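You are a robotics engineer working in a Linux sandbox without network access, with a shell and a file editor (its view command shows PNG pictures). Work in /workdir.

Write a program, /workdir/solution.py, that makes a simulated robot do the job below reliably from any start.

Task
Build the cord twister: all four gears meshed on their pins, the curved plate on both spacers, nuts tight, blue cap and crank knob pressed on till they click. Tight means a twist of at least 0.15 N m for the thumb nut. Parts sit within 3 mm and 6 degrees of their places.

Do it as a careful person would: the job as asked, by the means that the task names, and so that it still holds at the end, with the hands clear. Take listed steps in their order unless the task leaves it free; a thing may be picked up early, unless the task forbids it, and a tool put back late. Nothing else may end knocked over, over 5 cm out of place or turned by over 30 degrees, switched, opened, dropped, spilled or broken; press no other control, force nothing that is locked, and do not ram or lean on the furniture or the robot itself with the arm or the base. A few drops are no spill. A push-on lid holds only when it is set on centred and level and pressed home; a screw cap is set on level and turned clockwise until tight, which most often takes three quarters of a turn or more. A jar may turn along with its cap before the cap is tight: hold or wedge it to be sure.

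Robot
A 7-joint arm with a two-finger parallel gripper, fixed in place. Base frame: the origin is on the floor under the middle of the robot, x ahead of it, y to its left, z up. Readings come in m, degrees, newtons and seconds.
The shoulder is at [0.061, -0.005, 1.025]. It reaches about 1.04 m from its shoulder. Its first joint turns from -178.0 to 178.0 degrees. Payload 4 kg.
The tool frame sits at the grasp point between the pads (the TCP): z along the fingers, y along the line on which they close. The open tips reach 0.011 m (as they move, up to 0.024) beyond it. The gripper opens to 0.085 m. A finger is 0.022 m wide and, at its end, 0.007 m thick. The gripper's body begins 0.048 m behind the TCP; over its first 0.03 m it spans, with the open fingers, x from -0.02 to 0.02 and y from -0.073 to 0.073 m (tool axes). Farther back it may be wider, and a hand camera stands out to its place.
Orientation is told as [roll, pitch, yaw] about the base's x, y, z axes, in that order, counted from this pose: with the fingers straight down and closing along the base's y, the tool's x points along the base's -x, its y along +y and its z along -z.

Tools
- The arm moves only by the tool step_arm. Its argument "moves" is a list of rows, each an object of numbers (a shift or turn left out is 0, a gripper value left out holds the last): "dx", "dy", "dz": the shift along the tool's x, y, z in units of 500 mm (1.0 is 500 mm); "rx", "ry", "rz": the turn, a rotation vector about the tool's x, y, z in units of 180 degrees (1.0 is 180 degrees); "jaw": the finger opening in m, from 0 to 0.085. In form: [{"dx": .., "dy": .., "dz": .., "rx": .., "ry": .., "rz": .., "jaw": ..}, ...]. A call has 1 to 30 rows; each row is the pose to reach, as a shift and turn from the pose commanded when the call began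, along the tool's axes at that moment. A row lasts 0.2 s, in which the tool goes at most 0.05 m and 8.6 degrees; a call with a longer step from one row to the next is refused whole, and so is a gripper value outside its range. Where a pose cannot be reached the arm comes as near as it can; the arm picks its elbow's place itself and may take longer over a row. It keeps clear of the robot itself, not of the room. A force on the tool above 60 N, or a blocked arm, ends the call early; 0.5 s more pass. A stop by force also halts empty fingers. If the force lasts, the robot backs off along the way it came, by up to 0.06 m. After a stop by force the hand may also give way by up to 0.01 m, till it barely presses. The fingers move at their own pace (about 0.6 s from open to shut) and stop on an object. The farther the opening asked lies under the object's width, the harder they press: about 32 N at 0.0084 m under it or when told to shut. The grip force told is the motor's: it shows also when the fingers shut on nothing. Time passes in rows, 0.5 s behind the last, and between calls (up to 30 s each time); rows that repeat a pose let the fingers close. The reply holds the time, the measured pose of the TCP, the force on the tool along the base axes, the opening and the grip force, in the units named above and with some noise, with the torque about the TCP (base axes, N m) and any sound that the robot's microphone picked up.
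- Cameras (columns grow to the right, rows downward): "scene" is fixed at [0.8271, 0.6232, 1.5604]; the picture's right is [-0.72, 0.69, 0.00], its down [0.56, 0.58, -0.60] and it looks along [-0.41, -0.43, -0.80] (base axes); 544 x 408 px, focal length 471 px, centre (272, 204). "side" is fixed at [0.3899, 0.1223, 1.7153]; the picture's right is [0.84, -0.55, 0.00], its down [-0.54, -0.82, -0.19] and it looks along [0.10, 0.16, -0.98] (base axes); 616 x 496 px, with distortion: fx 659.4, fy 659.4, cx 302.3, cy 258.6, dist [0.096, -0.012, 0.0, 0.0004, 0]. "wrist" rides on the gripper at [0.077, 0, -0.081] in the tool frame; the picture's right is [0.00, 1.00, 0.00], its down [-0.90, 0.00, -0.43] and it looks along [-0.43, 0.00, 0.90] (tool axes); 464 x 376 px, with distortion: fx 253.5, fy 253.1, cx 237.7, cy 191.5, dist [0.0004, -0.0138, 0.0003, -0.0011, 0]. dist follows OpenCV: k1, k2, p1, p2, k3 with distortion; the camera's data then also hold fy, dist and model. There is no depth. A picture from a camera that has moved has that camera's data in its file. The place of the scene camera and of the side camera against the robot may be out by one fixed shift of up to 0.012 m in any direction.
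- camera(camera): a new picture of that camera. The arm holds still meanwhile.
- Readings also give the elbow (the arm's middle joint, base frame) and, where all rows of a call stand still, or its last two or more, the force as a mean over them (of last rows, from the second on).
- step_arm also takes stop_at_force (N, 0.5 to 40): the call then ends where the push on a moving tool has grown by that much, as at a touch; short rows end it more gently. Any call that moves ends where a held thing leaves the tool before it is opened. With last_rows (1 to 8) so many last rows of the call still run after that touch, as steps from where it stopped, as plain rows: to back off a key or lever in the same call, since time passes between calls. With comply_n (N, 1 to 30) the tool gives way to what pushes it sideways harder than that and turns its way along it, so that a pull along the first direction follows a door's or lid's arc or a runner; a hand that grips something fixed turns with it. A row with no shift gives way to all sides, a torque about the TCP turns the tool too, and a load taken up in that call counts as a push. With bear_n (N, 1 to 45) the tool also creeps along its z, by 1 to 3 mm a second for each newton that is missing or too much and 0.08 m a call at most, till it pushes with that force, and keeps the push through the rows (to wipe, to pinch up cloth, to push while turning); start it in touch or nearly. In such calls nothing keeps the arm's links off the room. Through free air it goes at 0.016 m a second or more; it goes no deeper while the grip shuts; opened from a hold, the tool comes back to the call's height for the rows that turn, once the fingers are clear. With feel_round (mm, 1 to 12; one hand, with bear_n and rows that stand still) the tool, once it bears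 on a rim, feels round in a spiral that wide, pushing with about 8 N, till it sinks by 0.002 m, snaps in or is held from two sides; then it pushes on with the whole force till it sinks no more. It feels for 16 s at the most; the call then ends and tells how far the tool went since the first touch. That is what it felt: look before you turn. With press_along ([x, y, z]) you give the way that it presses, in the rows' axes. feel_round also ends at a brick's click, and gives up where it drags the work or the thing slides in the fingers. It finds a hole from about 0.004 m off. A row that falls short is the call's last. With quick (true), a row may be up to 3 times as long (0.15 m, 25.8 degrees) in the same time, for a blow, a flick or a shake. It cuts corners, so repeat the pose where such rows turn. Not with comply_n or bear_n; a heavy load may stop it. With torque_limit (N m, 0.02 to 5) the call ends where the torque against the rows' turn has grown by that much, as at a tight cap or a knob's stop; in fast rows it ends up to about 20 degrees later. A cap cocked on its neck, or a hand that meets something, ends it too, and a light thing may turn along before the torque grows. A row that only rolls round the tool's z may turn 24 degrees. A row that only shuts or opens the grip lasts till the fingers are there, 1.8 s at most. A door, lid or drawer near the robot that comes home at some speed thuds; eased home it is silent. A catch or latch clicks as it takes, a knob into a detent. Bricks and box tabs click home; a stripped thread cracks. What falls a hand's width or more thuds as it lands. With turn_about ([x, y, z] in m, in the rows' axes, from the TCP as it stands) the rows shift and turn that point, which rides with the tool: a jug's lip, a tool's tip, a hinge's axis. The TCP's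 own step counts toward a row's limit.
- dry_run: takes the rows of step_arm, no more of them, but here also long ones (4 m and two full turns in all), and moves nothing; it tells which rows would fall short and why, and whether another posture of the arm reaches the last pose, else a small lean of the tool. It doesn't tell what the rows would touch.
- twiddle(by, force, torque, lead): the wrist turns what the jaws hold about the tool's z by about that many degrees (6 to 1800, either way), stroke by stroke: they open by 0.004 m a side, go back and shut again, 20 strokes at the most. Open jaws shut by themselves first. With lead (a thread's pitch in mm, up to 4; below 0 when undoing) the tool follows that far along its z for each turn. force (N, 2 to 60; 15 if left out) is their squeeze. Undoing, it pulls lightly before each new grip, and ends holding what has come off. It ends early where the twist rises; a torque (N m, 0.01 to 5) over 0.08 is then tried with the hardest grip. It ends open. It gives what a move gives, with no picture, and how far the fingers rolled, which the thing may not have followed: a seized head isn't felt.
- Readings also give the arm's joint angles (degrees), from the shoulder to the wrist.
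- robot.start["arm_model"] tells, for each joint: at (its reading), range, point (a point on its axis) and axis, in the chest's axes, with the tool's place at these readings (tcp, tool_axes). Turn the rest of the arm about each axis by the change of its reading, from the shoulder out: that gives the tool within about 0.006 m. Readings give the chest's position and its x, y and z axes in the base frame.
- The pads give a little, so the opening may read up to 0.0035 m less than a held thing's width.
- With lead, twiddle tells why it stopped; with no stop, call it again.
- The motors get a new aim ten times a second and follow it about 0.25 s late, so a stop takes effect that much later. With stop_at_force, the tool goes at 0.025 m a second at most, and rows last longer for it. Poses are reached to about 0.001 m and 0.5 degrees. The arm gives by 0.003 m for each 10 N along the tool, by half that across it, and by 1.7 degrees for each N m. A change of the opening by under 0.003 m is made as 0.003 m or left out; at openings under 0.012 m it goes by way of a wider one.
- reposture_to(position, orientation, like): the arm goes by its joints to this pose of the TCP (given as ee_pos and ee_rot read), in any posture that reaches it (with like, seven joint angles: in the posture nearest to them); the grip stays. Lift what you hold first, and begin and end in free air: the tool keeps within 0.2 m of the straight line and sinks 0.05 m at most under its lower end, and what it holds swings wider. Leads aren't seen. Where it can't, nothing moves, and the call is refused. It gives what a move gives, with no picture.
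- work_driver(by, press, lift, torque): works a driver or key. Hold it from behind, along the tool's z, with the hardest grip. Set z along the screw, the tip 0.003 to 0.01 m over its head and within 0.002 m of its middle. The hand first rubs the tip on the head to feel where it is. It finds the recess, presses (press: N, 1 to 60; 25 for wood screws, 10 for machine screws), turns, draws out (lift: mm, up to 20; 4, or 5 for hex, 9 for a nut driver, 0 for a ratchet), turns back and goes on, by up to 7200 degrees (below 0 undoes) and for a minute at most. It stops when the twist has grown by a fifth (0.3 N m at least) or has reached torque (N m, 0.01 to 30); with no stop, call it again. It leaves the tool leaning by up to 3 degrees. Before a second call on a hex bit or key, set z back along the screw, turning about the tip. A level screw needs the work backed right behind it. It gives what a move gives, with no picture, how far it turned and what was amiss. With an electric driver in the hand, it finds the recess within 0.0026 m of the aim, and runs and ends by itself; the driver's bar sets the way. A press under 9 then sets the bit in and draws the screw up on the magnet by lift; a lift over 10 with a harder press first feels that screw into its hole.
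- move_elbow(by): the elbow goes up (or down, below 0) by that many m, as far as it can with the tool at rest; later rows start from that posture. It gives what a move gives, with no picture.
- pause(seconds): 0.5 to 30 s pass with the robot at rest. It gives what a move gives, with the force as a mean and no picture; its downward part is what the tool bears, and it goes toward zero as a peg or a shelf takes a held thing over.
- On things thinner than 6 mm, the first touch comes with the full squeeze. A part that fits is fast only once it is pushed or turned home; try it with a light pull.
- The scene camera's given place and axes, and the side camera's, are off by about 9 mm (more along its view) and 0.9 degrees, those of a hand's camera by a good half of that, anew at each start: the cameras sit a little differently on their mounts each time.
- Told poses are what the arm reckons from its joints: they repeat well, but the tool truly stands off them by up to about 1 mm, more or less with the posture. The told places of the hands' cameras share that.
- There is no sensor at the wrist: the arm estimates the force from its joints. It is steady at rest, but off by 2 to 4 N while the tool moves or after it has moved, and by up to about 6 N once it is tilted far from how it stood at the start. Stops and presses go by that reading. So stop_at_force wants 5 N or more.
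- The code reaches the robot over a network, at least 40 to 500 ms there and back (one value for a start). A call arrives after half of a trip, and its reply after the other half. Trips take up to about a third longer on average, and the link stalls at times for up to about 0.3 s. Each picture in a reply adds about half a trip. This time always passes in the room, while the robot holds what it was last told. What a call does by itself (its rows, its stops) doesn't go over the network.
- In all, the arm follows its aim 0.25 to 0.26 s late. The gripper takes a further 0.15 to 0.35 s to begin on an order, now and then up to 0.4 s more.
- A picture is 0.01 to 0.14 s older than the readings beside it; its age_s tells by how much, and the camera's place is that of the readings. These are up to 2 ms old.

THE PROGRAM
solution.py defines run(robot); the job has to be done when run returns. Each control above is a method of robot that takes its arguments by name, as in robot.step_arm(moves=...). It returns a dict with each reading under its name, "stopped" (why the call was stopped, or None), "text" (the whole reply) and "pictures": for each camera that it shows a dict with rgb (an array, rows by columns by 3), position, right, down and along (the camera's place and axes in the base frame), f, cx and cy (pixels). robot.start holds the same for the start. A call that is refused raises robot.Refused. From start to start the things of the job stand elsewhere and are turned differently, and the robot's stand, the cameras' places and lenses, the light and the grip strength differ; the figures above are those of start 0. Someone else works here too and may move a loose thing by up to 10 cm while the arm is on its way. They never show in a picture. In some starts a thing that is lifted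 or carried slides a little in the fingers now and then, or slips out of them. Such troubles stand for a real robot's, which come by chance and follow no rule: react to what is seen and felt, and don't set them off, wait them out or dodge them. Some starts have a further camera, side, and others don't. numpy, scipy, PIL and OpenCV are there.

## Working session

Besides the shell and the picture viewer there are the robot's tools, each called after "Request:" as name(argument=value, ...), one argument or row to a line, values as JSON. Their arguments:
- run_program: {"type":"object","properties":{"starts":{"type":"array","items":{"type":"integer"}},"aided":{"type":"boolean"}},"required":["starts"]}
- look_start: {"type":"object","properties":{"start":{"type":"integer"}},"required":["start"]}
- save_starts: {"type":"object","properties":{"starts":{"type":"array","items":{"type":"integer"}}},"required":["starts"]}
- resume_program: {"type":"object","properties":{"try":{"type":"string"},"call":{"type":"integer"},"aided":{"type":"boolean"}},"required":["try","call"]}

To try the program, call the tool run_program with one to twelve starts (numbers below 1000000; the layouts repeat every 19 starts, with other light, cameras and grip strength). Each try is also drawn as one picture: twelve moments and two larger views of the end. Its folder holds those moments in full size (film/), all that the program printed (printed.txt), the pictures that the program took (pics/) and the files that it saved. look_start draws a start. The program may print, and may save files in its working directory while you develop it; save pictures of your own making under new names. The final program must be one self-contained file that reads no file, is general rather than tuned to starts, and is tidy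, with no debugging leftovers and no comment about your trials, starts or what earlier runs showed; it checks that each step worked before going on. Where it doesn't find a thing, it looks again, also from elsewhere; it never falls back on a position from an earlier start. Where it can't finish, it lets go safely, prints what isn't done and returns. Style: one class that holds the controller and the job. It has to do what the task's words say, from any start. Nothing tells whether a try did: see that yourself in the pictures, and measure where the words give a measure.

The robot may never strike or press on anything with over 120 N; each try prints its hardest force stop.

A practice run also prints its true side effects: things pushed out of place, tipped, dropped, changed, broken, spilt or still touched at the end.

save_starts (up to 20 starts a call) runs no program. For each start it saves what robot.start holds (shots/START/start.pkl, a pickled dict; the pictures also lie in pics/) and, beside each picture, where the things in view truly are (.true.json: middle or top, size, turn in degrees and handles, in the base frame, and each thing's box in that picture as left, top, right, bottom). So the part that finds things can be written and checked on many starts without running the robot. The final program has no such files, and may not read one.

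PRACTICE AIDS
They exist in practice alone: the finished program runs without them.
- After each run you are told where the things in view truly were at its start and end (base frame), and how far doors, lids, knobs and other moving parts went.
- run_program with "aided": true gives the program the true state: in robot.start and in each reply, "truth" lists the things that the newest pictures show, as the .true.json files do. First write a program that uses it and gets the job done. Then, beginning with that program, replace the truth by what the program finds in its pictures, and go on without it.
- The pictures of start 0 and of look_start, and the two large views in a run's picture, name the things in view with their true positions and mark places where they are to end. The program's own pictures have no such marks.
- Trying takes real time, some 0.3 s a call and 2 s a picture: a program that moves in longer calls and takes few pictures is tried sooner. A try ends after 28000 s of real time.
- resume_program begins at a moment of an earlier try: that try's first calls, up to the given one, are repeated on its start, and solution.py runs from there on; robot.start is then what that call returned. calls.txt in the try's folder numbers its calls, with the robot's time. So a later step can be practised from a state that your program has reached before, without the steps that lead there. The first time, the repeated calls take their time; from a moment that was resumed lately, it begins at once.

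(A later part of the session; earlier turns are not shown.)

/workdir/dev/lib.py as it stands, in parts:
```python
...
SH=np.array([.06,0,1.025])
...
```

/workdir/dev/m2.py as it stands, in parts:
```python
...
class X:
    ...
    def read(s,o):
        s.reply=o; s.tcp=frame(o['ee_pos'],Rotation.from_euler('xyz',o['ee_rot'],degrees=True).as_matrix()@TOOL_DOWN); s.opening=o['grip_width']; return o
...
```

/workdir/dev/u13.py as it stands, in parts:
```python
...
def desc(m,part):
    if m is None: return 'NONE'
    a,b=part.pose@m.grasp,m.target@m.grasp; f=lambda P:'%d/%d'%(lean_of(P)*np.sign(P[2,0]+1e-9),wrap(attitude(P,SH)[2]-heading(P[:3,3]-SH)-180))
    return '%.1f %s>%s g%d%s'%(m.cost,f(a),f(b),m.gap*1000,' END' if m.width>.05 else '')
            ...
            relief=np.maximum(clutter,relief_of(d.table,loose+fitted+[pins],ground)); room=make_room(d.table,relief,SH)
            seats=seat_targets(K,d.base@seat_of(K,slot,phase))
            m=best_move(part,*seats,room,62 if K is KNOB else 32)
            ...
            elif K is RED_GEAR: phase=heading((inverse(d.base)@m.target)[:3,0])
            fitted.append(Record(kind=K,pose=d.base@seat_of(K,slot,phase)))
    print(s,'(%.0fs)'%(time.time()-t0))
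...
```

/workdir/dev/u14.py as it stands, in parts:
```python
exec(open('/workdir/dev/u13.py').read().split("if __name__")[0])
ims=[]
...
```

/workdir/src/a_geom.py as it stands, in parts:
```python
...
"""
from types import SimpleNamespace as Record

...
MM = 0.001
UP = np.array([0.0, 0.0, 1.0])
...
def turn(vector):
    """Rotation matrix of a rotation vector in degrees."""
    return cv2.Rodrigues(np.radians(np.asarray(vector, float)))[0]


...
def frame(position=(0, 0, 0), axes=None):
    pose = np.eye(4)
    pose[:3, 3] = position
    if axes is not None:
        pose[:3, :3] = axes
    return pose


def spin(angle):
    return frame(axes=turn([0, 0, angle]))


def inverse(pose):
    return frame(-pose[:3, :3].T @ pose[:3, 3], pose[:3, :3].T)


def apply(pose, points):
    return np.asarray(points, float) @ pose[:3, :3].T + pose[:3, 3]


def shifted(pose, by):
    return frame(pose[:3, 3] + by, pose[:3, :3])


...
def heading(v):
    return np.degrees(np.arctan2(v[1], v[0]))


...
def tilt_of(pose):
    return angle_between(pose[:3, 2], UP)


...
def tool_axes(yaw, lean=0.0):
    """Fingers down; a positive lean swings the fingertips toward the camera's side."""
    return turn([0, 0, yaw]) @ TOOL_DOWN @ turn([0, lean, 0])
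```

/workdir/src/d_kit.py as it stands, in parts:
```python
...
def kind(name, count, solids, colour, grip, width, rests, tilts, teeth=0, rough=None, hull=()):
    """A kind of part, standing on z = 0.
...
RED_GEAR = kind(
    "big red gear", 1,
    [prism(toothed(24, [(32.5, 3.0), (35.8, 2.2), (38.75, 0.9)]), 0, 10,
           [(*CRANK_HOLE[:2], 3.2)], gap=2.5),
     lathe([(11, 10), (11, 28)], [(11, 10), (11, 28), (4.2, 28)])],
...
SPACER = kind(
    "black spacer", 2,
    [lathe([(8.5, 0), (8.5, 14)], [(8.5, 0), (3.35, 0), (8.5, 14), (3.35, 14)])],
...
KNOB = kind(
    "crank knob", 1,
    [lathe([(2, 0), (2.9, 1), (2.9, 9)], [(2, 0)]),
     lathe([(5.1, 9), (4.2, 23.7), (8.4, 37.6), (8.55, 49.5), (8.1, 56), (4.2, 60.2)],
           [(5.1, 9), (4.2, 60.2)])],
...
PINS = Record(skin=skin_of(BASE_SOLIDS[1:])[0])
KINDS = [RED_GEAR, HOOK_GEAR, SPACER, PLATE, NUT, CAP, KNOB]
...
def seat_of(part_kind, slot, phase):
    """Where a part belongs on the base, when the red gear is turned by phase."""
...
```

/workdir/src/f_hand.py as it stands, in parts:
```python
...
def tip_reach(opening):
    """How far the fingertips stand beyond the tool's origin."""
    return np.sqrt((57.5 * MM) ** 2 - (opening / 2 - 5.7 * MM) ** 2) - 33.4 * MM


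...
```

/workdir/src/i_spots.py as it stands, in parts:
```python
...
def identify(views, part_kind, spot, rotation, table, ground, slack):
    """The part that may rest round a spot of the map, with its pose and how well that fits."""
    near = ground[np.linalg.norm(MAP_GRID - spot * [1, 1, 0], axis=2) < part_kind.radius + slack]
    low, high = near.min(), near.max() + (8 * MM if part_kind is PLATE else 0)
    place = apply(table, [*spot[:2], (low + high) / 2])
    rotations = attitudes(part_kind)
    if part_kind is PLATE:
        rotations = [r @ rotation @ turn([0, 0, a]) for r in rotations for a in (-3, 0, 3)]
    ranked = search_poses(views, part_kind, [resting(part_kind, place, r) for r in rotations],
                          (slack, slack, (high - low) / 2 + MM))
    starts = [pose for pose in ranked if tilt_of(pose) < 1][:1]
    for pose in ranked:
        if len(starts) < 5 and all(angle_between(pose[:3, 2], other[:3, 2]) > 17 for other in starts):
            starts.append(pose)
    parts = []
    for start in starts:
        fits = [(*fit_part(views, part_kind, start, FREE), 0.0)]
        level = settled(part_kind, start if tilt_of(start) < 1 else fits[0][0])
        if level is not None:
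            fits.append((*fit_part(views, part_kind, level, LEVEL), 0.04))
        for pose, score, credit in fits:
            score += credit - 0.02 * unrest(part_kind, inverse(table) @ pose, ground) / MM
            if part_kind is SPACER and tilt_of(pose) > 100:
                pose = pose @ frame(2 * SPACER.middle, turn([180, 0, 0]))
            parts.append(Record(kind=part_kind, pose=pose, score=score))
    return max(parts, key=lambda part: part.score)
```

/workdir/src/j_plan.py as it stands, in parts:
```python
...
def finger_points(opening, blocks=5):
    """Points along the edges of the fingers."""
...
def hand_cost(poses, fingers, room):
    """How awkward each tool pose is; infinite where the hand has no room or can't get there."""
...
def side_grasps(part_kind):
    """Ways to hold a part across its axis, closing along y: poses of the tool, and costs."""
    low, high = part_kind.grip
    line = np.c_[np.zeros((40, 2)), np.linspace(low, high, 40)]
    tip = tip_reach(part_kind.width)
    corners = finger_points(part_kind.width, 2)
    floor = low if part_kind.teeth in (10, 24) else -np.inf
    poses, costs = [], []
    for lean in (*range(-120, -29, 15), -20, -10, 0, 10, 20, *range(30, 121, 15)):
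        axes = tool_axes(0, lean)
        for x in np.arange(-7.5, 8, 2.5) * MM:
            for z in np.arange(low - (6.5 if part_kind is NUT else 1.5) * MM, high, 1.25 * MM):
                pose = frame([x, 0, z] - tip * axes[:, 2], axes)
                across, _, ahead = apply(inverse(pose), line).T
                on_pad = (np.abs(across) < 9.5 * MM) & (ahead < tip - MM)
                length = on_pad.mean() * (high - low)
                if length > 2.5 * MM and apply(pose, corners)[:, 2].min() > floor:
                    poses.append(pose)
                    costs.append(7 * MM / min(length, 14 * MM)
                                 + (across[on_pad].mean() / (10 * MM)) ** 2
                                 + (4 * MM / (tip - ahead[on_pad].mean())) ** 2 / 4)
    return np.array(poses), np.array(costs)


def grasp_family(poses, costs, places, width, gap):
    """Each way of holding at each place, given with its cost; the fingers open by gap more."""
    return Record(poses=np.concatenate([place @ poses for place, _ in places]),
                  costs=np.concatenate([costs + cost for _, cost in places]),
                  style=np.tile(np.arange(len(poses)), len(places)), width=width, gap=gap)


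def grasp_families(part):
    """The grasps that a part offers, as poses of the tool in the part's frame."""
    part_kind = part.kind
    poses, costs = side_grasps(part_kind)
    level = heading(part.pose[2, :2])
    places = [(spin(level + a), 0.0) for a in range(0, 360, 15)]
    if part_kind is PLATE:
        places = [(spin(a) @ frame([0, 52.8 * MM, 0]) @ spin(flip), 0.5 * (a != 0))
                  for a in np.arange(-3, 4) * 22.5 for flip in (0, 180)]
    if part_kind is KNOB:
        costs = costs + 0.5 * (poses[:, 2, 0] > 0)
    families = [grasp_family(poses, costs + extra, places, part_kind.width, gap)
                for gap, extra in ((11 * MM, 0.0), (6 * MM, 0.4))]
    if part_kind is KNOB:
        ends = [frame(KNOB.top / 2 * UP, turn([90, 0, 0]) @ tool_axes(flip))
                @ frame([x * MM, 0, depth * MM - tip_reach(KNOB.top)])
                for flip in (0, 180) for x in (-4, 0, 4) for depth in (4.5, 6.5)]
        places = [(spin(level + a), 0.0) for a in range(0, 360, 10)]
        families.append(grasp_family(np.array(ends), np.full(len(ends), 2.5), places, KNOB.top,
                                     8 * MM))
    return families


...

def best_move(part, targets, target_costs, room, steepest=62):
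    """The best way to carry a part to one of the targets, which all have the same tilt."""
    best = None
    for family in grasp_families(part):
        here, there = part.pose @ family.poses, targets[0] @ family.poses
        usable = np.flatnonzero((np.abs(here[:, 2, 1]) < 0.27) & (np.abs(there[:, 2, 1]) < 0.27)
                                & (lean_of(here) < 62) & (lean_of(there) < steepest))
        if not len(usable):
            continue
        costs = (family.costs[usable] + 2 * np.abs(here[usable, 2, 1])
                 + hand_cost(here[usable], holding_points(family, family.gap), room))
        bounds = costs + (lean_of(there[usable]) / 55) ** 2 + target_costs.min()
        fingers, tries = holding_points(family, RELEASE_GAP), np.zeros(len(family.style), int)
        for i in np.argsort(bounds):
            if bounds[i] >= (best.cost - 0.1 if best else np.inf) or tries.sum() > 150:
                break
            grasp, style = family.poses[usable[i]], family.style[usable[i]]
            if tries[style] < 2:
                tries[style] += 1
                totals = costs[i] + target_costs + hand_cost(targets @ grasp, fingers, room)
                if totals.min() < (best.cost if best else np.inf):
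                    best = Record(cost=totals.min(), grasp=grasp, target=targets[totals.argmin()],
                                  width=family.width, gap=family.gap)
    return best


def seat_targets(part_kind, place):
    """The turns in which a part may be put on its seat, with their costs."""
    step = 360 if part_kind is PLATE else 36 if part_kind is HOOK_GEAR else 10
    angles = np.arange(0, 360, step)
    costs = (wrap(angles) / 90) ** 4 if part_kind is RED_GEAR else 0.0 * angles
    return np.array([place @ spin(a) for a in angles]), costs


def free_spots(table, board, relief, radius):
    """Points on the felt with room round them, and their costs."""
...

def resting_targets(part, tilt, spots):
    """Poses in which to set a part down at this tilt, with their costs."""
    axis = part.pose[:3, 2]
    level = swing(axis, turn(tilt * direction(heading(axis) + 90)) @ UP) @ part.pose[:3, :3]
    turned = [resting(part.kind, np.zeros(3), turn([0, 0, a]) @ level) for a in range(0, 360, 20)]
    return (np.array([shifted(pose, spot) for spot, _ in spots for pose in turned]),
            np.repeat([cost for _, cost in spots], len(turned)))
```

View /workdir/v/a.png

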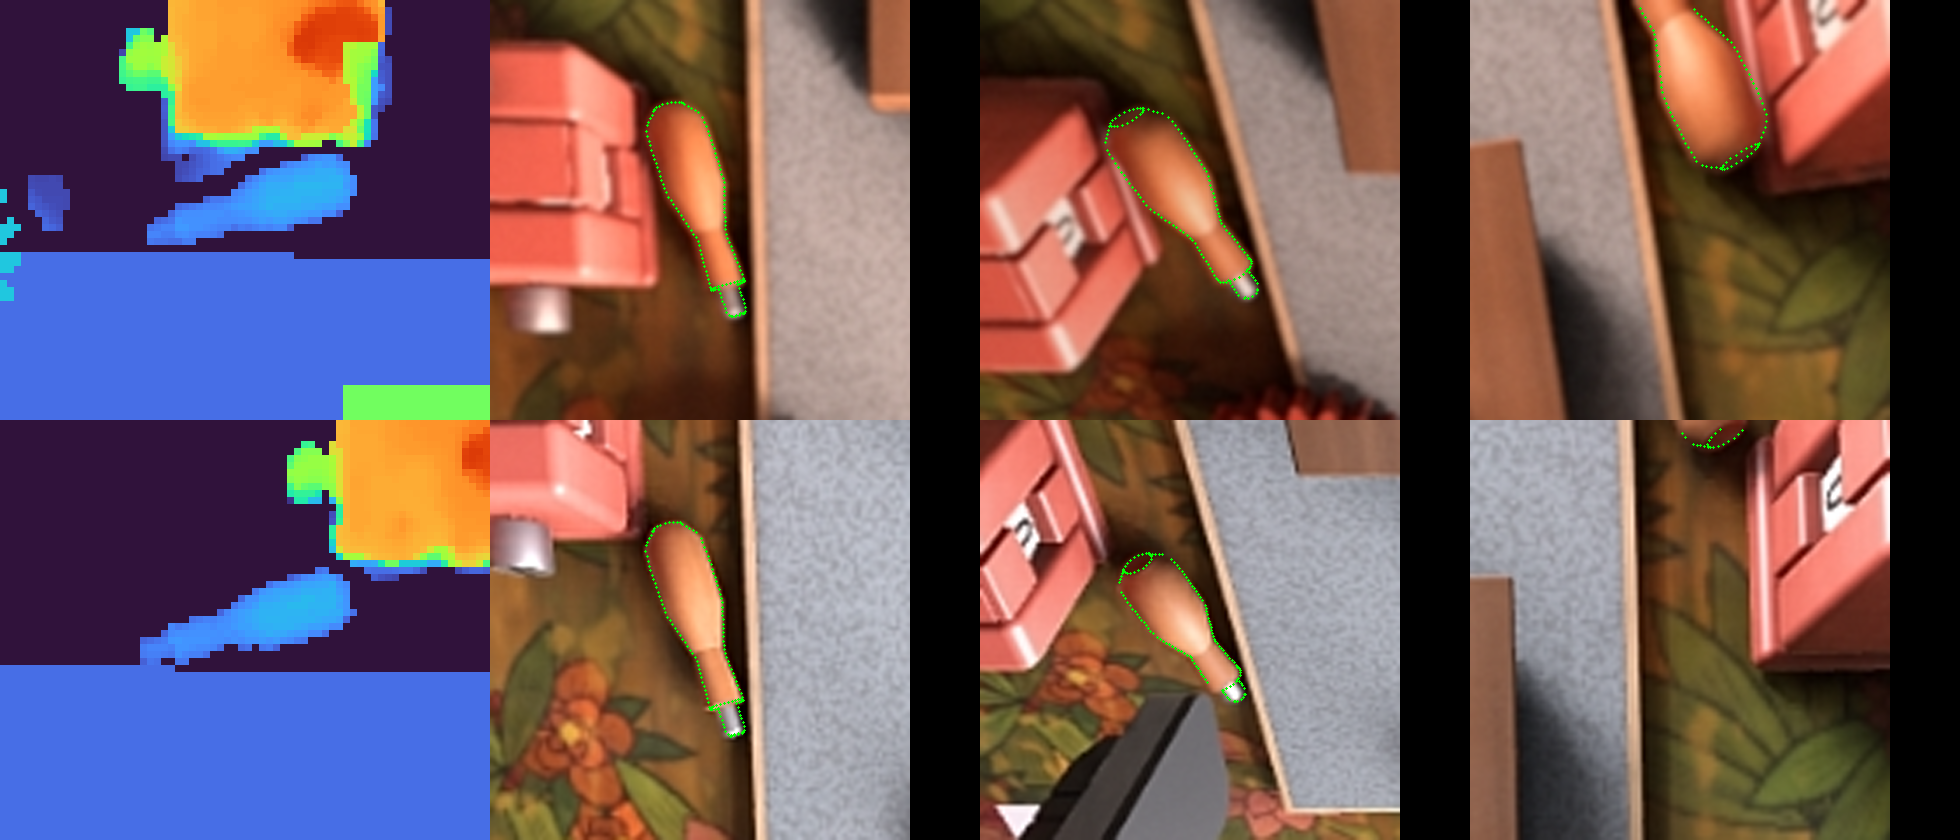

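```bash
cd /workdir && export OMP_NUM_THREADS=1 && python3 - <<'E'
s=open('src/j_plan.py').read()
s=s.replace("for lean in (*range(-120, -29, 15), -20, -10, 0, 10, 20, *range(30, 121, 15)):","for lean in np.unique(np.outer((-1, 1), (0, 10, 20, 30, 37, 45, 53, 60, 75, 90, 105, 120))):")
i=s.index("        ends = [frame(KNOB.top"); j=s.index("    return families")
s=s[:i]+'''        places = [(spin(level + a), 0.0) for a in range(0, 360, 10)]
        families.append(grasp_family(*end_grasps(), places, KNOB.top, 8 * MM))
'''+s[j:]
s=s.replace('''def grasp_family(''','''def end_grasps():
    """Ways to hold the knob by its two ends, even askew, where its sides can't be reached."""
    poses, costs = [], []
    for skew, x, depth, flip in product((0, -8, 8, -16, 16), range(-6, 7, 2), (4, 6), (0, 180)):
        pose = (frame(KNOB.top / 2 * UP, turn([90, 0, 0]) @ tool_axes(flip + skew))
                @ frame([x * MM, 0, depth * MM - tip_reach(KNOB.top)]))
        ends = np.abs(apply(inverse(pose), [0 * UP, KNOB.top * UP])[:, 0]) / MM - (1.5, 3.5)
        if ends.max() < 9.5:
            poses.append(pose)
            costs.append(2.5 + (max(ends.max(), 0) / 8) ** 2 + (skew / 20) ** 2 + 0.2 * (depth < 5))
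    return np.array(poses), np.array(costs)


def grasp_family(''')
s=s.replace('''def best_move(part, targets, target_costs, room, steepest=62):
    """The best way to carry a part to one of the targets, which all have the same tilt."""
    best = None
    for family in grasp_families(part):
''','''def best_move(part, families, targets, target_costs, room, steepest=62):
    """The best way to carry a part to one of the targets, which all have the same tilt."""
    best = None
    for family in families if np.isfinite(target_costs).any() else ():
''')
s=s.replace('''def resting_targets(part, tilt, spots):''','''def resting_targets(part, tilt, spots, room):''')
i=s.index("    return (np.array([shifted(pose, spot)")
s=s[:i]+'''    targets = np.array([shifted(pose, spot) for spot, _ in spots for pose in turned])
    costs = np.repeat([cost for _, cost in spots], len(turned))
    if tilt == 90:
        costs += np.min([hand_cost(righting_grasps(part.kind, targets, lean),
                                   finger_points(part.kind.width + 11 * MM), room)
                         for lean in ((45,) if part.kind is KNOB else (55, -35))], 0)
    return targets, costs


def righting_grasps(part_kind, poses, lean):
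    """For each pose of a lying part, a tool pose that comes at it from the side of its top."""
    grasps = []
    for pose in poses:
        axes = tool_axes(heading(pose[:3, 2]) + 180 * (lean < 0), lean)
        middle = apply(pose, part_kind.grip.mean() * UP)
        grasps.append(frame(middle - tip_reach(part_kind.width) * axes[:, 2], axes))
    return np.array(grasps)


def plan_move(part, place, room, spots, direct):
    """How to bring a part to its seat or, failing that, to where it can be taken better."""
    ways = [part]
    if part.kind is SPACER and tilt_of(part.pose) > 50:
        ways.append(Record(kind=SPACER, pose=part.pose @ SPACER_FLIP))
    families = [grasp_families(way) for way in ways]

    def best_of(targets_for, steepest, seated):
        moves = [(best_move(way, family, *targets_for(way), room, steepest), way)
                 for way, family in zip(ways, families)]
        moves = [Record(**vars(move), start=way.pose, seated=seated) for move, way in moves if move]
        return min(moves, key=lambda move: move.cost, default=None)

    move = None
    if direct:
        move = best_of(lambda way: seat_targets(way.kind, place), 62 if part.kind is KNOB else 32, True)
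    for tilt in part.kind.rests[:2] if spots else ():
        if not move or move.cost > 4:
            other = best_of(lambda way: resting_targets(way, tilt, spots, room), 62, False)
            move = other if not move or other and other.cost < move.cost - 1.5 else move
    return move
'''
open('src/j_plan.py','w').write(s)
s=open('src/i_spots.py').read()
s=s.replace("pose @ frame(2 * SPACER.middle, turn([180, 0, 0]))","pose @ SPACER_FLIP")
open('src/i_spots.py','w').write(s)
s=open('src/d_kit.py').read()
s=s.replace("PINS = Record(skin","SPACER_FLIP = frame(SPACER.top * UP, turn([180, 0, 0]))\nPINS = Record(skin")
open('src/d_kit.py','w').write(s)
s=open('src/a_geom.py').read()
s=s.replace("from types import","from itertools import product\nfrom types import")
open('src/a_geom.py','w').write(s)
s=open('dev/u13.py').read()
i=s.index("            seats=seat_targets"); j=s.index("            fitted.append")
s=s[:i]+'''            spots=free_spots(d.table,d.board,relief,K.top/2 if K is KNOB else K.radius); line=''
            t=tilt_of(part.pose); r=np.linalg.norm(part.pose[:2,3]-SH[:2])
            for k in range(4):
                m=plan_move(part,d.base@seat_of(K,slot,phase),room,spots,True)
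                line+=' | '+(desc(m,Record(pose=m.start))+('' if m.seated else ' t%d'%tilt_of(m.target)) if m else 'NONE')
                if m is None or m.seated: break
                part=Record(kind=K,pose=m.target)
            if m is None or k or m.cost>3: s+='\\n   %s t%d r%.2f: %s'%(K.name[-6:],t,r,line)
            if K is RED_GEAR: phase=heading((inverse(d.base)@m.target)[:3,0])
'''+s[j:]
open('dev/u13.py','w').write(s)
E
(python3 dev/u13.py 0 1 2 3 4 5 6 7 8 > v/o1.txt 2>&1 & python3 dev/u13.py 9 10 11 12 13 14 15 16 17 18 > v/o2.txt 2>&1; wait); cat v/o1.txt v/o2.txt
```

```text
0:
   k knob t89 r0.71:  | 6.0 10/-2>10/-37 g8 END t89 | 2.4 29/70>-59/-97 g11 (7s)
1:
   mb nut t90 r0.59:  | 1.3 0/-56>0/56 g11 t89 | 2.6 -36/55>53/99 g11 t0 | 0.9 0/-77>0/70 g11
   k knob t89 r0.50:  | 3.4 0/19>0/-17 g8 END t89 | 2.4 29/75>-60/134 g11 (8s)
2: (6s)
3: (6s)
4:
   k knob t89 r0.71:  | 1.8 -15/-120>-15/83 g11 t89 | 2.4 44/84>-45/-116 g11 (7s)
5:
   mb nut t121 r0.43:  | 2.6 -21/10>21/97 g11 t90 | 3.0 60/-82>-29/-69 g11
   ub cap t90 r0.50:  | 1.8 0/-53>0/91 g11 t90 | 3.8 60/-91>-29/-68 g11 (6s)
6:
   ub cap t90 r0.72:  | 1.7 15/7>15/36 g11 t90 | 3.6 60/37>-29/69 g11 (6s)
7: (7s)
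8:
   k knob t89 r0.72:  | NONE (6s)
9:
   k knob t89 r0.44:  | 5.0 54/-82>-36/-96 g11 (7s)
10:
   k knob t89 r0.54:  | 2.5 0/-81>0/91 g6 t89 | 2.4 44/92>-44/-119 g11 (7s)
11: (7s)
12:
   k knob t89 r0.49:  | 2.3 14/-14>14/-98 g11 t89 | 2.4 29/-99>-60/148 g11 (7s)
13:
   spacer t89 r0.48:  | 1.5 0/2>0/32 g11 t89 | 3.9 59/33>-30/145 g11
   k knob t89 r0.57:  | 1.6 0/-152>0/77 g11 t89 | 2.4 29/78>-60/92 g11 (7s)
14: (6s)
15:
   spacer t89 r0.56:  | 3.5 -37/65>52/84 g11 t0 | 1.4 10/75>10/-30 g11 (8s)
16:
   k knob t97 r0.69:  | 4.5 12/-49>10/18 g8 END t90 | 2.4 45/-73>-45/-132 g11 (7s)
17: (6s)
18:
   mb nut t89 r0.67:  | 2.4 -15/-169>14/-51 g11 t89 | 2.7 59/-53>-30/154 g11
   k knob t90 r0.75:  | 2.6 -29/110>-29/78 g11 t90 | 2.4 30/80>-59/-104 g11 (6s)
```

```bash
cd /workdir; ls; wc -l src/*.py; cat src/a_geom.py src/b_shape.py
```

```text
__pycache__
dev
mont.py
pics
runs
shots
solution.py
src
start0
tr.py
v
   96 src/a_geom.py
  113 src/b_shape.py
  120 src/c_vision.py
  124 src/d_kit.py
  137 src/e_search.py
  123 src/f_hand.py
   36 src/g_board.py
  172 src/h_relief.py
   97 src/i_spots.py
  250 src/j_plan.py
 1268 total
"""Builds the cord twister from its loose parts.

The parts are found with the wrist camera by fitting their known shapes to the edges in its
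pictures.  Each one is set upright if need be, taken from above, and put on its pin by feel.
Lengths are in metres and angles in degrees; shapes are written in millimetres.
"""
from itertools import product
from types import SimpleNamespace as Record

import cv2
import numpy as np
from scipy import ndimage
from scipy.spatial.transform import Rotation

MM = 0.001
UP = np.array([0.0, 0.0, 1.0])
TOOL_DOWN = np.diag([-1.0, 1.0, -1.0])


# ---------------------------------------------------------------- frames

def unit(v):
    v = np.asarray(v, float)
    return v / np.maximum(np.linalg.norm(v, axis=-1, keepdims=True), 1e-12)


def wrap(angle, period=360.0):
    return (angle + period / 2) % period - period / 2


def turn(vector):
    """Rotation matrix of a rotation vector in degrees."""
    return cv2.Rodrigues(np.radians(np.asarray(vector, float)))[0]


def turn_vector(matrix):
    return Rotation.from_matrix(matrix[:3, :3]).as_rotvec(degrees=True)


def frame(position=(0, 0, 0), axes=None):
    pose = np.eye(4)
    pose[:3, 3] = position
    if axes is not None:
        pose[:3, :3] = axes
    return pose


def spin(angle):
    return frame(axes=turn([0, 0, angle]))


def inverse(pose):
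    return frame(-pose[:3, :3].T @ pose[:3, 3], pose[:3, :3].T)


def apply(pose, points):
    return np.asarray(points, float) @ pose[:3, :3].T + pose[:3, 3]


def shifted(pose, by):
    return frame(pose[:3, 3] + by, pose[:3, :3])


def nudged(pose, step):
    """The pose moved in its own axes by six numbers: millimetres, then degrees."""
    return pose @ frame(np.asarray(step[:3]) * MM, turn(step[3:6]))


def heading(v):
    return np.degrees(np.arctan2(v[1], v[0]))


def direction(angle):
    return np.array([np.cos(np.radians(angle)), np.sin(np.radians(angle)), 0.0])


def angle_between(a, b):
    return np.degrees(np.arccos(np.clip(unit(a) @ unit(b), -1, 1)))


def tilt_of(pose):
    return angle_between(pose[:3, 2], UP)


def swing(a, b):
    """The least rotation that takes direction a to direction b."""
    axis = np.cross(a, b)
    if np.linalg.norm(axis) < 1e-9:
        axis = np.cross(a, [1.0, 0.3, 0.1])
    return turn(unit(axis) * angle_between(a, b))


def tool_axes(yaw, lean=0.0):
    """Fingers down; a positive lean swings the fingertips toward the camera's side."""
    return turn([0, 0, yaw]) @ TOOL_DOWN @ turn([0, lean, 0])


# ---------------------------------------------------------------- shapes

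def circle(radius, z, centre=(0.0, 0.0), gap=1.2 * MM):
    """Points on a level circle, with their tangents."""
    a = np.linspace(0, 2 * np.pi, max(10, int(2 * np.pi * radius / gap)), endpoint=False)
    c, s = np.cos(a), np.sin(a)
    return np.c_[centre[0] + radius * c, centre[1] + radius * s, z + 0 * a, -s, c, 0 * a]


def segment(a, b, gap=1.2 * MM):
    """Points on a straight line, with their tangents."""
    a, b = np.asarray(a, float), np.asarray(b, float)
    n = max(1, int(round(np.linalg.norm(b - a) / gap)))
    t = (np.arange(n)[:, None] + 0.5) / n
    return np.c_[a + t * (b - a), np.tile(unit(b - a), (n, 1))]


def lathe(profile, rims=(), at=(0, 0), sides=True):
    """A turned solid from (radius, height) pairs, with the circles that show as edges."""
    profile, at = np.array(profile, float) * MM, np.array(at, float) * MM
    edges = [circle(r * MM, z * MM, at) for r, z in rims]
    return Record(profile=profile, at=at, sides=sides, outline=None,
                  low=profile[0, 1], high=profile[-1, 1], edges=edges)


def prism(outline, low, high, holes=(), gap=1.2, foot=True):
    """An upright solid from its outline and its (x, y, radius) holes."""
    outline, low, high = np.array(outline, float) * MM, low * MM, high * MM
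    edges = [circle(r * MM, high, (x * MM, y * MM)) for x, y, r in holes]
    for z in (high, low) if foot else (high,):
        edges += [segment([*a, z], [*b, z], gap * MM)
                  for a, b in zip(outline, np.roll(outline, -1, 0))]
    cell, corner = 0.2 * MM, outline.min(0) - MM
    size = np.ceil((outline.max(0) + MM - corner) / cell).astype(int)
    mask = np.zeros(size[::-1], np.uint8)
    cv2.fillPoly(mask, [np.round((outline - corner) / cell).astype(np.int32)], 1)
    inward = cv2.distanceTransform(mask, cv2.DIST_L2, 3) * cell
    return Record(outline=outline, low=low, high=high, edges=edges, inward=inward,
                  corner=corner, cell=cell, bevel=0.0)


def slab(outline, low, high, bevel):
    """A prism with rounded top edges, which show clearly only where they are its horizon."""
    solid = prism(outline, low, high - bevel)
    solid.edges, solid.bevel = [], bevel * MM
    return solid


def toothed(count, flank):
    """Outline of a gear with a tooth along x, from (radius, half width) pairs up one flank."""
    flank = np.array(flank, float)
    half = np.arcsin(flank[:, 1] / flank[:, 0])
    angles = np.r_[-half, half[::-1]] + 2 * np.pi / count * np.arange(count)[:, None]
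    radii = np.r_[flank[:, 0], flank[::-1, 0]]
    return np.c_[(radii * np.cos(angles)).ravel(), (radii * np.sin(angles)).ravel()]


def box_outline(length, width, at=(0, 0)):
    return np.array([[-1, -1], [1, -1], [1, 1], [-1, 1]]) * [length / 2, width / 2] + at


def inside(solids, points, margin=0.0):
    """Which points lie in the solids, deeper than the margin."""
    hit = np.zeros(points.shape[:-1], bool)
    z = points[..., 2]
    for solid in solids:
        near = (z > solid.low + margin) & (z < solid.high - margin)
        p = points[near]
        if solid.outline is None:
            radius = np.interp(p[:, 2], solid.profile[:, 1], solid.profile[:, 0])
            hit[near] |= np.hypot(*(p[:, :2] - solid.at).T) < radius - margin
        else:
            i = np.round((p[:, :2] - solid.corner) / solid.cell).astype(int)
            i = np.clip(i, 0, np.array(solid.inward.shape[::-1]) - 1)
            hit[near] |= solid.inward[i[:, 1], i[:, 0]] > max(margin, 0)
    return hit


RAY_STEPS = np.r_[0.8, 1.6, 2.6, np.arange(4, 50, 2.0)] * MM


def visible_edges(solids, eye):
    """Edge points and tangents (n x 6) that an eye sees, all in the shape's own frame."""
    edges = []
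    for solid in solids:
        edges += solid.edges
        if solid.outline is None and solid.sides:
            away = eye[:2] - solid.at
            for (r0, z0), (r1, z1) in zip(solid.profile, solid.profile[1:]):
                if z1 - z0 < 0.5 * MM:
                    continue
                cosine = (r0 + (r1 - r0) / (z1 - z0) * (eye[2] - z0)) / (np.hypot(*away) + 1e-9)
                for side in (-1, 1) if abs(cosine) < 1 else ():
                    e = direction(heading(away) + side * np.degrees(np.arccos(cosine)))[:2]
                    edges.append(segment([*(solid.at + r0 * e), z0], [*(solid.at + r1 * e), z1]))
        elif solid.outline is not None and solid.bevel:
            for a, b in zip(solid.outline, np.roll(solid.outline, -1, 0)):
                a, b = np.r_[a, solid.high], np.r_[b, solid.high]
                along = unit(b - a)
                out = np.cross(along, UP)
                if (eye - a) @ out < -5 * MM:
                    shift = solid.bevel * (unit(np.cross(along, eye - a)) - out)
                    edges.append(segment(a + shift + 3 * MM * along, b + shift - 3 * MM * along,
                                         2.5 * MM))
    edges = np.vstack(edges)
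    return edges[~hidden(solids, edges[:, :3], eye)]


def hidden(solids, points, eye):
    rays = points[:, None] + RAY_STEPS[:, None] * unit(eye - points)[:, None]
    return inside(solids, rays, 0.3 * MM).any(1)
```

```bash
cd /workdir; cat src/c_vision.py src/d_kit.py
```

```text
# ---------------------------------------------------------------- pictures

def make_view(picture):
    """A picture with its lens and its told place."""
    axes = np.c_[picture["right"], picture["down"], picture["along"]]
    told = frame(picture["position"], Rotation.from_matrix(axes).as_matrix())
    return Record(rgb=np.asarray(picture["rgb"], np.float32), told=told, pose=told, cover=None,
                  focal=np.array([picture["f"], picture.get("fy", picture["f"])]),
                  centre=np.array([picture["cx"], picture["cy"]]) - 0.5,
                  lens=np.array(picture.get("dist", np.zeros(5)), float))


def pixels(view, local):
    """Pixels of points that are given in the camera's frame."""
    depth = np.maximum(local[..., 2], 0.005)
    x, y = np.clip(local[..., 0] / depth, -1.6, 1.6), np.clip(local[..., 1] / depth, -1.6, 1.6)
    k1, k2, p1, p2, k3 = view.lens
    r2 = x * x + y * y
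    gain = 1 + r2 * (k1 + r2 * (k2 + r2 * k3))
    u = x * gain + 2 * p1 * x * y + p2 * (r2 + 2 * x * x)
    v = y * gain + p1 * (r2 + 2 * y * y) + 2 * p2 * x * y
    return np.stack([u, v], -1) * view.focal + view.centre


def project(view, points):
    return pixels(view, apply(inverse(view.pose), points))


def sample(image, uv, border=cv2.BORDER_REPLICATE):
    """The image at the pixels uv (rows x columns x 2)."""
    return cv2.remap(image, uv.astype(np.float32), None, cv2.INTER_LINEAR, borderMode=border)


def in_sight(view, uv, depth=1.0):
    """Which pixels lie in the picture with nothing known to be nearer than depth."""
    size = np.array(view.rgb.shape[1::-1])
    seen = ((uv > 2) & (uv < size - 3)).all(-1)
    if view.cover is not None:
        i = np.clip(np.round(uv).astype(int), 0, size - 1)
        seen &= view.cover[i[..., 1], i[..., 0]] > depth
    return seen


def disc(radius):
    return cv2.getStructuringElement(cv2.MORPH_ELLIPSE, (2 * int(radius) + 1,) * 2)


def covered(view, parts):
    """A copy of the view in which these parts hide what lies behind them."""
    depth = np.full(view.cover.shape, 9, np.float32)
    for part in parts:
        local = apply(inverse(view.pose) @ part.pose, part.kind.skin)
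        uv = np.round(pixels(view, local)).astype(int)
        inner = ((uv >= 0) & (uv < depth.shape[::-1])).all(1)
        np.minimum.at(depth, (uv[inner, 1], uv[inner, 0]), local[inner, 2] + 3 * MM)
    return Record(**{**vars(view), "cover": np.minimum(view.cover, cv2.erode(depth, disc(3)))})


def trace(view, local, edges):
    """Pixels and unit normals of edge points; local is the shape's pose seen from the camera."""
    points = apply(local, edges[:, :3])
    uv = pixels(view, points)
    along = pixels(view, points + 0.1 * MM * edges[:, 3:] @ local[:3, :3].T) - uv
    return uv, unit(along) @ [[0, 1], [-1, 0]]


def seek_edges(view, uv, normal, reach):
    """Offset along each normal of the best edge within reach, and that edge's contrast."""
    offsets = np.arange(-np.ceil(reach) - 1.5, np.ceil(reach) + 1.6, 0.5)
    spots = uv[:, None] + offsets[:, None] * normal[:, None]
    side = (normal @ [[0, 0.7], [-0.7, 0]])[:, None]
    colour = (sample(view.rgb, spots + side) + sample(view.rgb, spots - side)) / 2
    change = np.linalg.norm(colour[:, 4:] - colour[:, :-4], axis=2)
    offsets, mid = offsets[3:-3], change[:, 1:-1]
    contrast = mid / (colour.mean((1, 2))[:, None] + 40)
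    peak = (mid >= change[:, :-2]) & (mid >= change[:, 2:])
    merit = peak * np.sqrt(contrast) * np.exp(-0.5 * (offsets / (0.7 * reach)) ** 2)
    rows, best = np.arange(len(uv)), merit.argmax(1)
    left, top, right = (change[rows, best + k] for k in range(3))
    fine = np.clip(0.25 * (right - left) / np.maximum(2 * top - left - right, 1e-6), -0.25, 0.25)
    return offsets[best] + fine, contrast[rows, best] * peak[rows, best]


def fit_edges(layout, values, sigma, reaches=(5, 3.5, 2.5, 2, 1.5, 1.5), prior=None):
    """Adjusts the values until the shapes' edges lie on the pictures' edges.

    layout(values) lists (view, solids, pose of the solids seen from the camera).  sigma holds
    the values near the prior.  Returns the values and, for each entry, the share of edge
    points that found an edge.
    """
    values, sigma = np.array(values, float), np.asarray(sigma, float)
    prior = values.copy() if prior is None else np.asarray(prior, float)
    for reach in reaches:
        entries = layout(values)
        moved = [layout(values + 0.02 * row) for row in np.eye(len(values))]
        normal_matrix, gradient = np.diag(1 / sigma ** 2), (prior - values) / sigma ** 2
        shares = []
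        for k, (view, solids, local) in enumerate(entries):
            edges = visible_edges(solids, inverse(local)[:3, 3])
            uv, normal = trace(view, local, edges)
            seen = in_sight(view, uv, apply(local, edges[:, :3])[:, 2])
            if seen.sum() < 8:
                shares.append(np.nan)
                continue
            edges, uv, normal = edges[seen], uv[seen], normal[seen]
            offset, contrast = seek_edges(view, uv, normal, reach)
            slope = np.zeros((len(uv), len(values)))
            for j, other in enumerate(moved):
                if not np.array_equal(other[k][2], local):
                    step = pixels(view, apply(other[k][2], edges[:, :3])) - uv
                    slope[:, j] = (step * normal).sum(1) / 0.02
            trust = contrast ** 2 / (contrast ** 2 + 0.13 ** 2)
            weight = trust / (1 + (offset / (0.4 * reach)) ** 2)
            normal_matrix += slope.T @ (slope * weight[:, None])
            gradient += slope.T @ (weight * offset)
            shares.append(np.mean(trust * np.exp(-0.5 * (offset / 0.7) ** 2)))
        values += 1.3 * np.linalg.solve(normal_matrix, gradient)
    return values, np.array(shares)


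# ---------------------------------------------------------------- the kit

BOARD_SIZE = np.array([500, 210]) * MM
BOARD_HEIGHT = 9.2 * MM
BASE_SIZE = np.array([158.8, 122.9]) * MM
BASE_HEIGHT = 22 * MM
AXLE = np.array([0, -12.0])
GEAR_PINS = [AXLE + 51.8 * direction(a)[:2] for a in (45, 90, 135)]
STUDS = [AXLE + 54.0 * direction(a)[:2] for a in (-3, 183)]
CRANK_HOLE = np.array([24.5, 0, 10])

BOARD_SLAB = [slab(box_outline(*BOARD_SIZE / MM), 0, BOARD_HEIGHT / MM, 0.5)]
BASE_SLAB = [slab(box_outline(*BASE_SIZE / MM), -22, 0, 1.1)]
AXLE_SOLIDS = [lathe([(9, 0), (9, 0.4)], [(9, 0.4)], AXLE),
               lathe([(4, 0.4), (4, 28), (3, 29), (3, 36), (2, 37)],
                     [(4, 28), (3, 36), (2, 37)], AXLE)]
PIN_SOLIDS = [[lathe([(6, 0), (6, 0.4)], [(6, 0.4)], at),
               lathe([(2.95, 0.4), (2.95, 14.8), (2, 15.8)], [(2.95, 14.8), (2, 15.8)], at)]
              for at in GEAR_PINS]
STUD_SOLIDS = [[lathe([(2.9, 0), (2.9, 29), (2, 30)], [(2.9, 0), (2.9, 20), (2.9, 29), (2, 30)], at)]
               for at in STUDS]
BASE_SOLIDS = BASE_SLAB + AXLE_SOLIDS + sum(PIN_SOLIDS + STUD_SOLIDS, [])


def skin_of(solids):
    """Points about a millimetre apart on the surface of the solids."""
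    span = np.arange(-80, 80.1) * MM
    low, high = min(solid.low for solid in solids), max(solid.high for solid in solids)
    levels = np.linspace(low + 0.1 * MM, high - 0.1 * MM, int((high - low) / MM))
    grid = np.stack(np.meshgrid(span, span, levels), -1)
    filled = inside(solids, grid)
    return grid[filled & ~ndimage.binary_erosion(filled)], grid[ndimage.binary_erosion(filled)]


def kind(name, count, solids, colour, grip, width, rests, tilts, teeth=0, rough=None, hull=()):
    """A kind of part, standing on z = 0.

    colour is a mean and a spread of tints, grip the span of heights that the pads may hold,
    rests its tilts on level ground and tilts all that it may have.  rough is a plainer shape
    for the first search, and hull what else takes up room.
    """
    bulk = solids + list(hull)
    skin, body = skin_of(bulk)
    body = body[inside(solids, body)]
    return Record(name=name, count=count, solids=solids, rough=rough or solids, bulk=bulk,
                  colour=np.array(colour, np.float32), grip=np.array(grip) * MM, width=width * MM,
                  rests=rests, tilts=tilts, teeth=teeth, skin=skin, middle=UP * body.mean(0),
                  core=body[np.random.default_rng(0).choice(len(body), 60)],
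                  top=max(solid.high for solid in bulk), radius=np.hypot(*skin[:, :2].T).max())


def plate_outline():
    arc = np.array([direction(a)[:2] for a in np.linspace(-14.6, 194.6, 22)])
    return np.r_[67.9 * arc, 37.7 * arc[::-1]]


def knurl_outline():
    return np.array([(11.9 if i % 2 else 13.6) * direction(11.25 * i)[:2] for i in range(32)])


RED_GEAR = kind(
    "big red gear", 1,
    [prism(toothed(24, [(32.5, 3.0), (35.8, 2.2), (38.75, 0.9)]), 0, 10,
           [(*CRANK_HOLE[:2], 3.2)], gap=2.5),
     lathe([(11, 10), (11, 28)], [(11, 10), (11, 28), (4.2, 28)])],
    [(0.9, 0.05, -0.1), (0.35, 0.15, 0.8)], (11.5, 28), 22, [0], (0, 10, 20), teeth=24)
HOOK_GEAR = kind(
    "white hook gear", 3,
    [prism(toothed(10, [(11.5, 2.0), (15, 2.1), (17.8, 0.9)]), 0, 9.3, gap=2),
     lathe([(6.95, 9.3), (6.95, 24.3), (4, 29)], [(6.95, 24.3), (4, 29)])],
    [(0.02, 0.06, 0.3), (0.12, 0.15, 0.4)], (10.8, 24), 14,
    [0], (0, 20, 40, 75, 105), teeth=10,
    hull=[lathe([(1.5, 29), (1.5, 33), (6, 38), (6, 43), (3, 46)])])
SPACER = kind(
    "black spacer", 2,
    [lathe([(8.5, 0), (8.5, 14)], [(8.5, 0), (3.35, 0), (8.5, 14), (3.35, 14)])],
    [(0.02, 0, -0.8), (0.13, 0.15, 0.5)], (0, 14), 17, [0, 90], (0, 25, 45, 65, 90))
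PLATE = kind(
    "curved plate", 1,
    [prism(plate_outline(), 0, 6, [(*(at - AXLE), 7.7) for at in GEAR_PINS]
           + [(*(at - AXLE), 3.55) for at in STUDS], gap=2.5)],
    [(0.15, 0.2, 0.35), (0.12, 0.14, 0.35)], (0, 6), 30.2, [0], (0, 8))
NUT_COLLAR = lathe([(7.5, 0), (7.5, 5)], [(7.5, 0), (3.35, 0)])
NUT = kind(
    "thumb nut", 2, [prism(knurl_outline(), 5, 14, [(0, 0, 3.35)], gap=2), NUT_COLLAR],
    [(0.25, 0.95, -0.6), (0.15, 0.35, 0.8)], (5, 14), 26.6,
    [0, 90, 180], (0, 18, 36, 54, 72, 90, 125, 160, 180), teeth=16,
    rough=[lathe([(12.9, 5), (12.9, 14)], [(12.9, 5), (12.9, 14), (3.35, 14)]), NUT_COLLAR])
CAP = kind(
    "blue hub cap", 1,
    [lathe([(9.5, 0), (9.5, 12.1), (6.5, 13.7), (3.3, 14.7), (0, 15)],
           [(9.5, 0), (3.2, 0), (9.5, 12.1)])],
    [(-0.45, -0.33, 0), (0.25, 0.2, 0.8)], (0, 12), 19,
    [0, 90], (0, 25, 50, 70, 90, 125, 160))
KNOB = kind(
    "crank knob", 1,
    [lathe([(2, 0), (2.9, 1), (2.9, 9)], [(2, 0)]),
     lathe([(5.1, 9), (4.2, 23.7), (8.4, 37.6), (8.55, 49.5), (8.1, 56), (4.2, 60.2)],
           [(5.1, 9), (4.2, 60.2)])],
    [(0.43, 0.4, -0.15), (0.15, 0.17, 0.7)], (37, 56), 17, [90], (70, 80, 90, 100))
SPACER_FLIP = frame(SPACER.top * UP, turn([180, 0, 0]))
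PINS = Record(skin=skin_of(BASE_SOLIDS[1:])[0])
KINDS = [RED_GEAR, HOOK_GEAR, SPACER, PLATE, NUT, CAP, KNOB]



def seat(at, height, angle=0.0):
    """A place on the base, from millimetres."""
    return frame(np.r_[at[:2], height] * MM, turn([0, 0, angle]))


def seat_of(part_kind, slot, phase):
    """Where a part belongs on the base, when the red gear is turned by phase."""
    if part_kind is HOOK_GEAR:
        toward = heading(GEAR_PINS[slot] - AXLE)
        return seat(GEAR_PINS[slot], 0.4, toward + 162 + 2.4 * (toward - phase))
    if part_kind is KNOB:
        return seat(AXLE + CRANK_HOLE[0] * direction(phase)[:2], 1.4)
    if part_kind is RED_GEAR:
        return seat(AXLE, 0.4, phase)
    if part_kind is SPACER or part_kind is NUT:
        return seat(STUDS[slot], 0 if part_kind is SPACER else 20)
    return seat(AXLE, 14 if part_kind is PLATE else 29)
```

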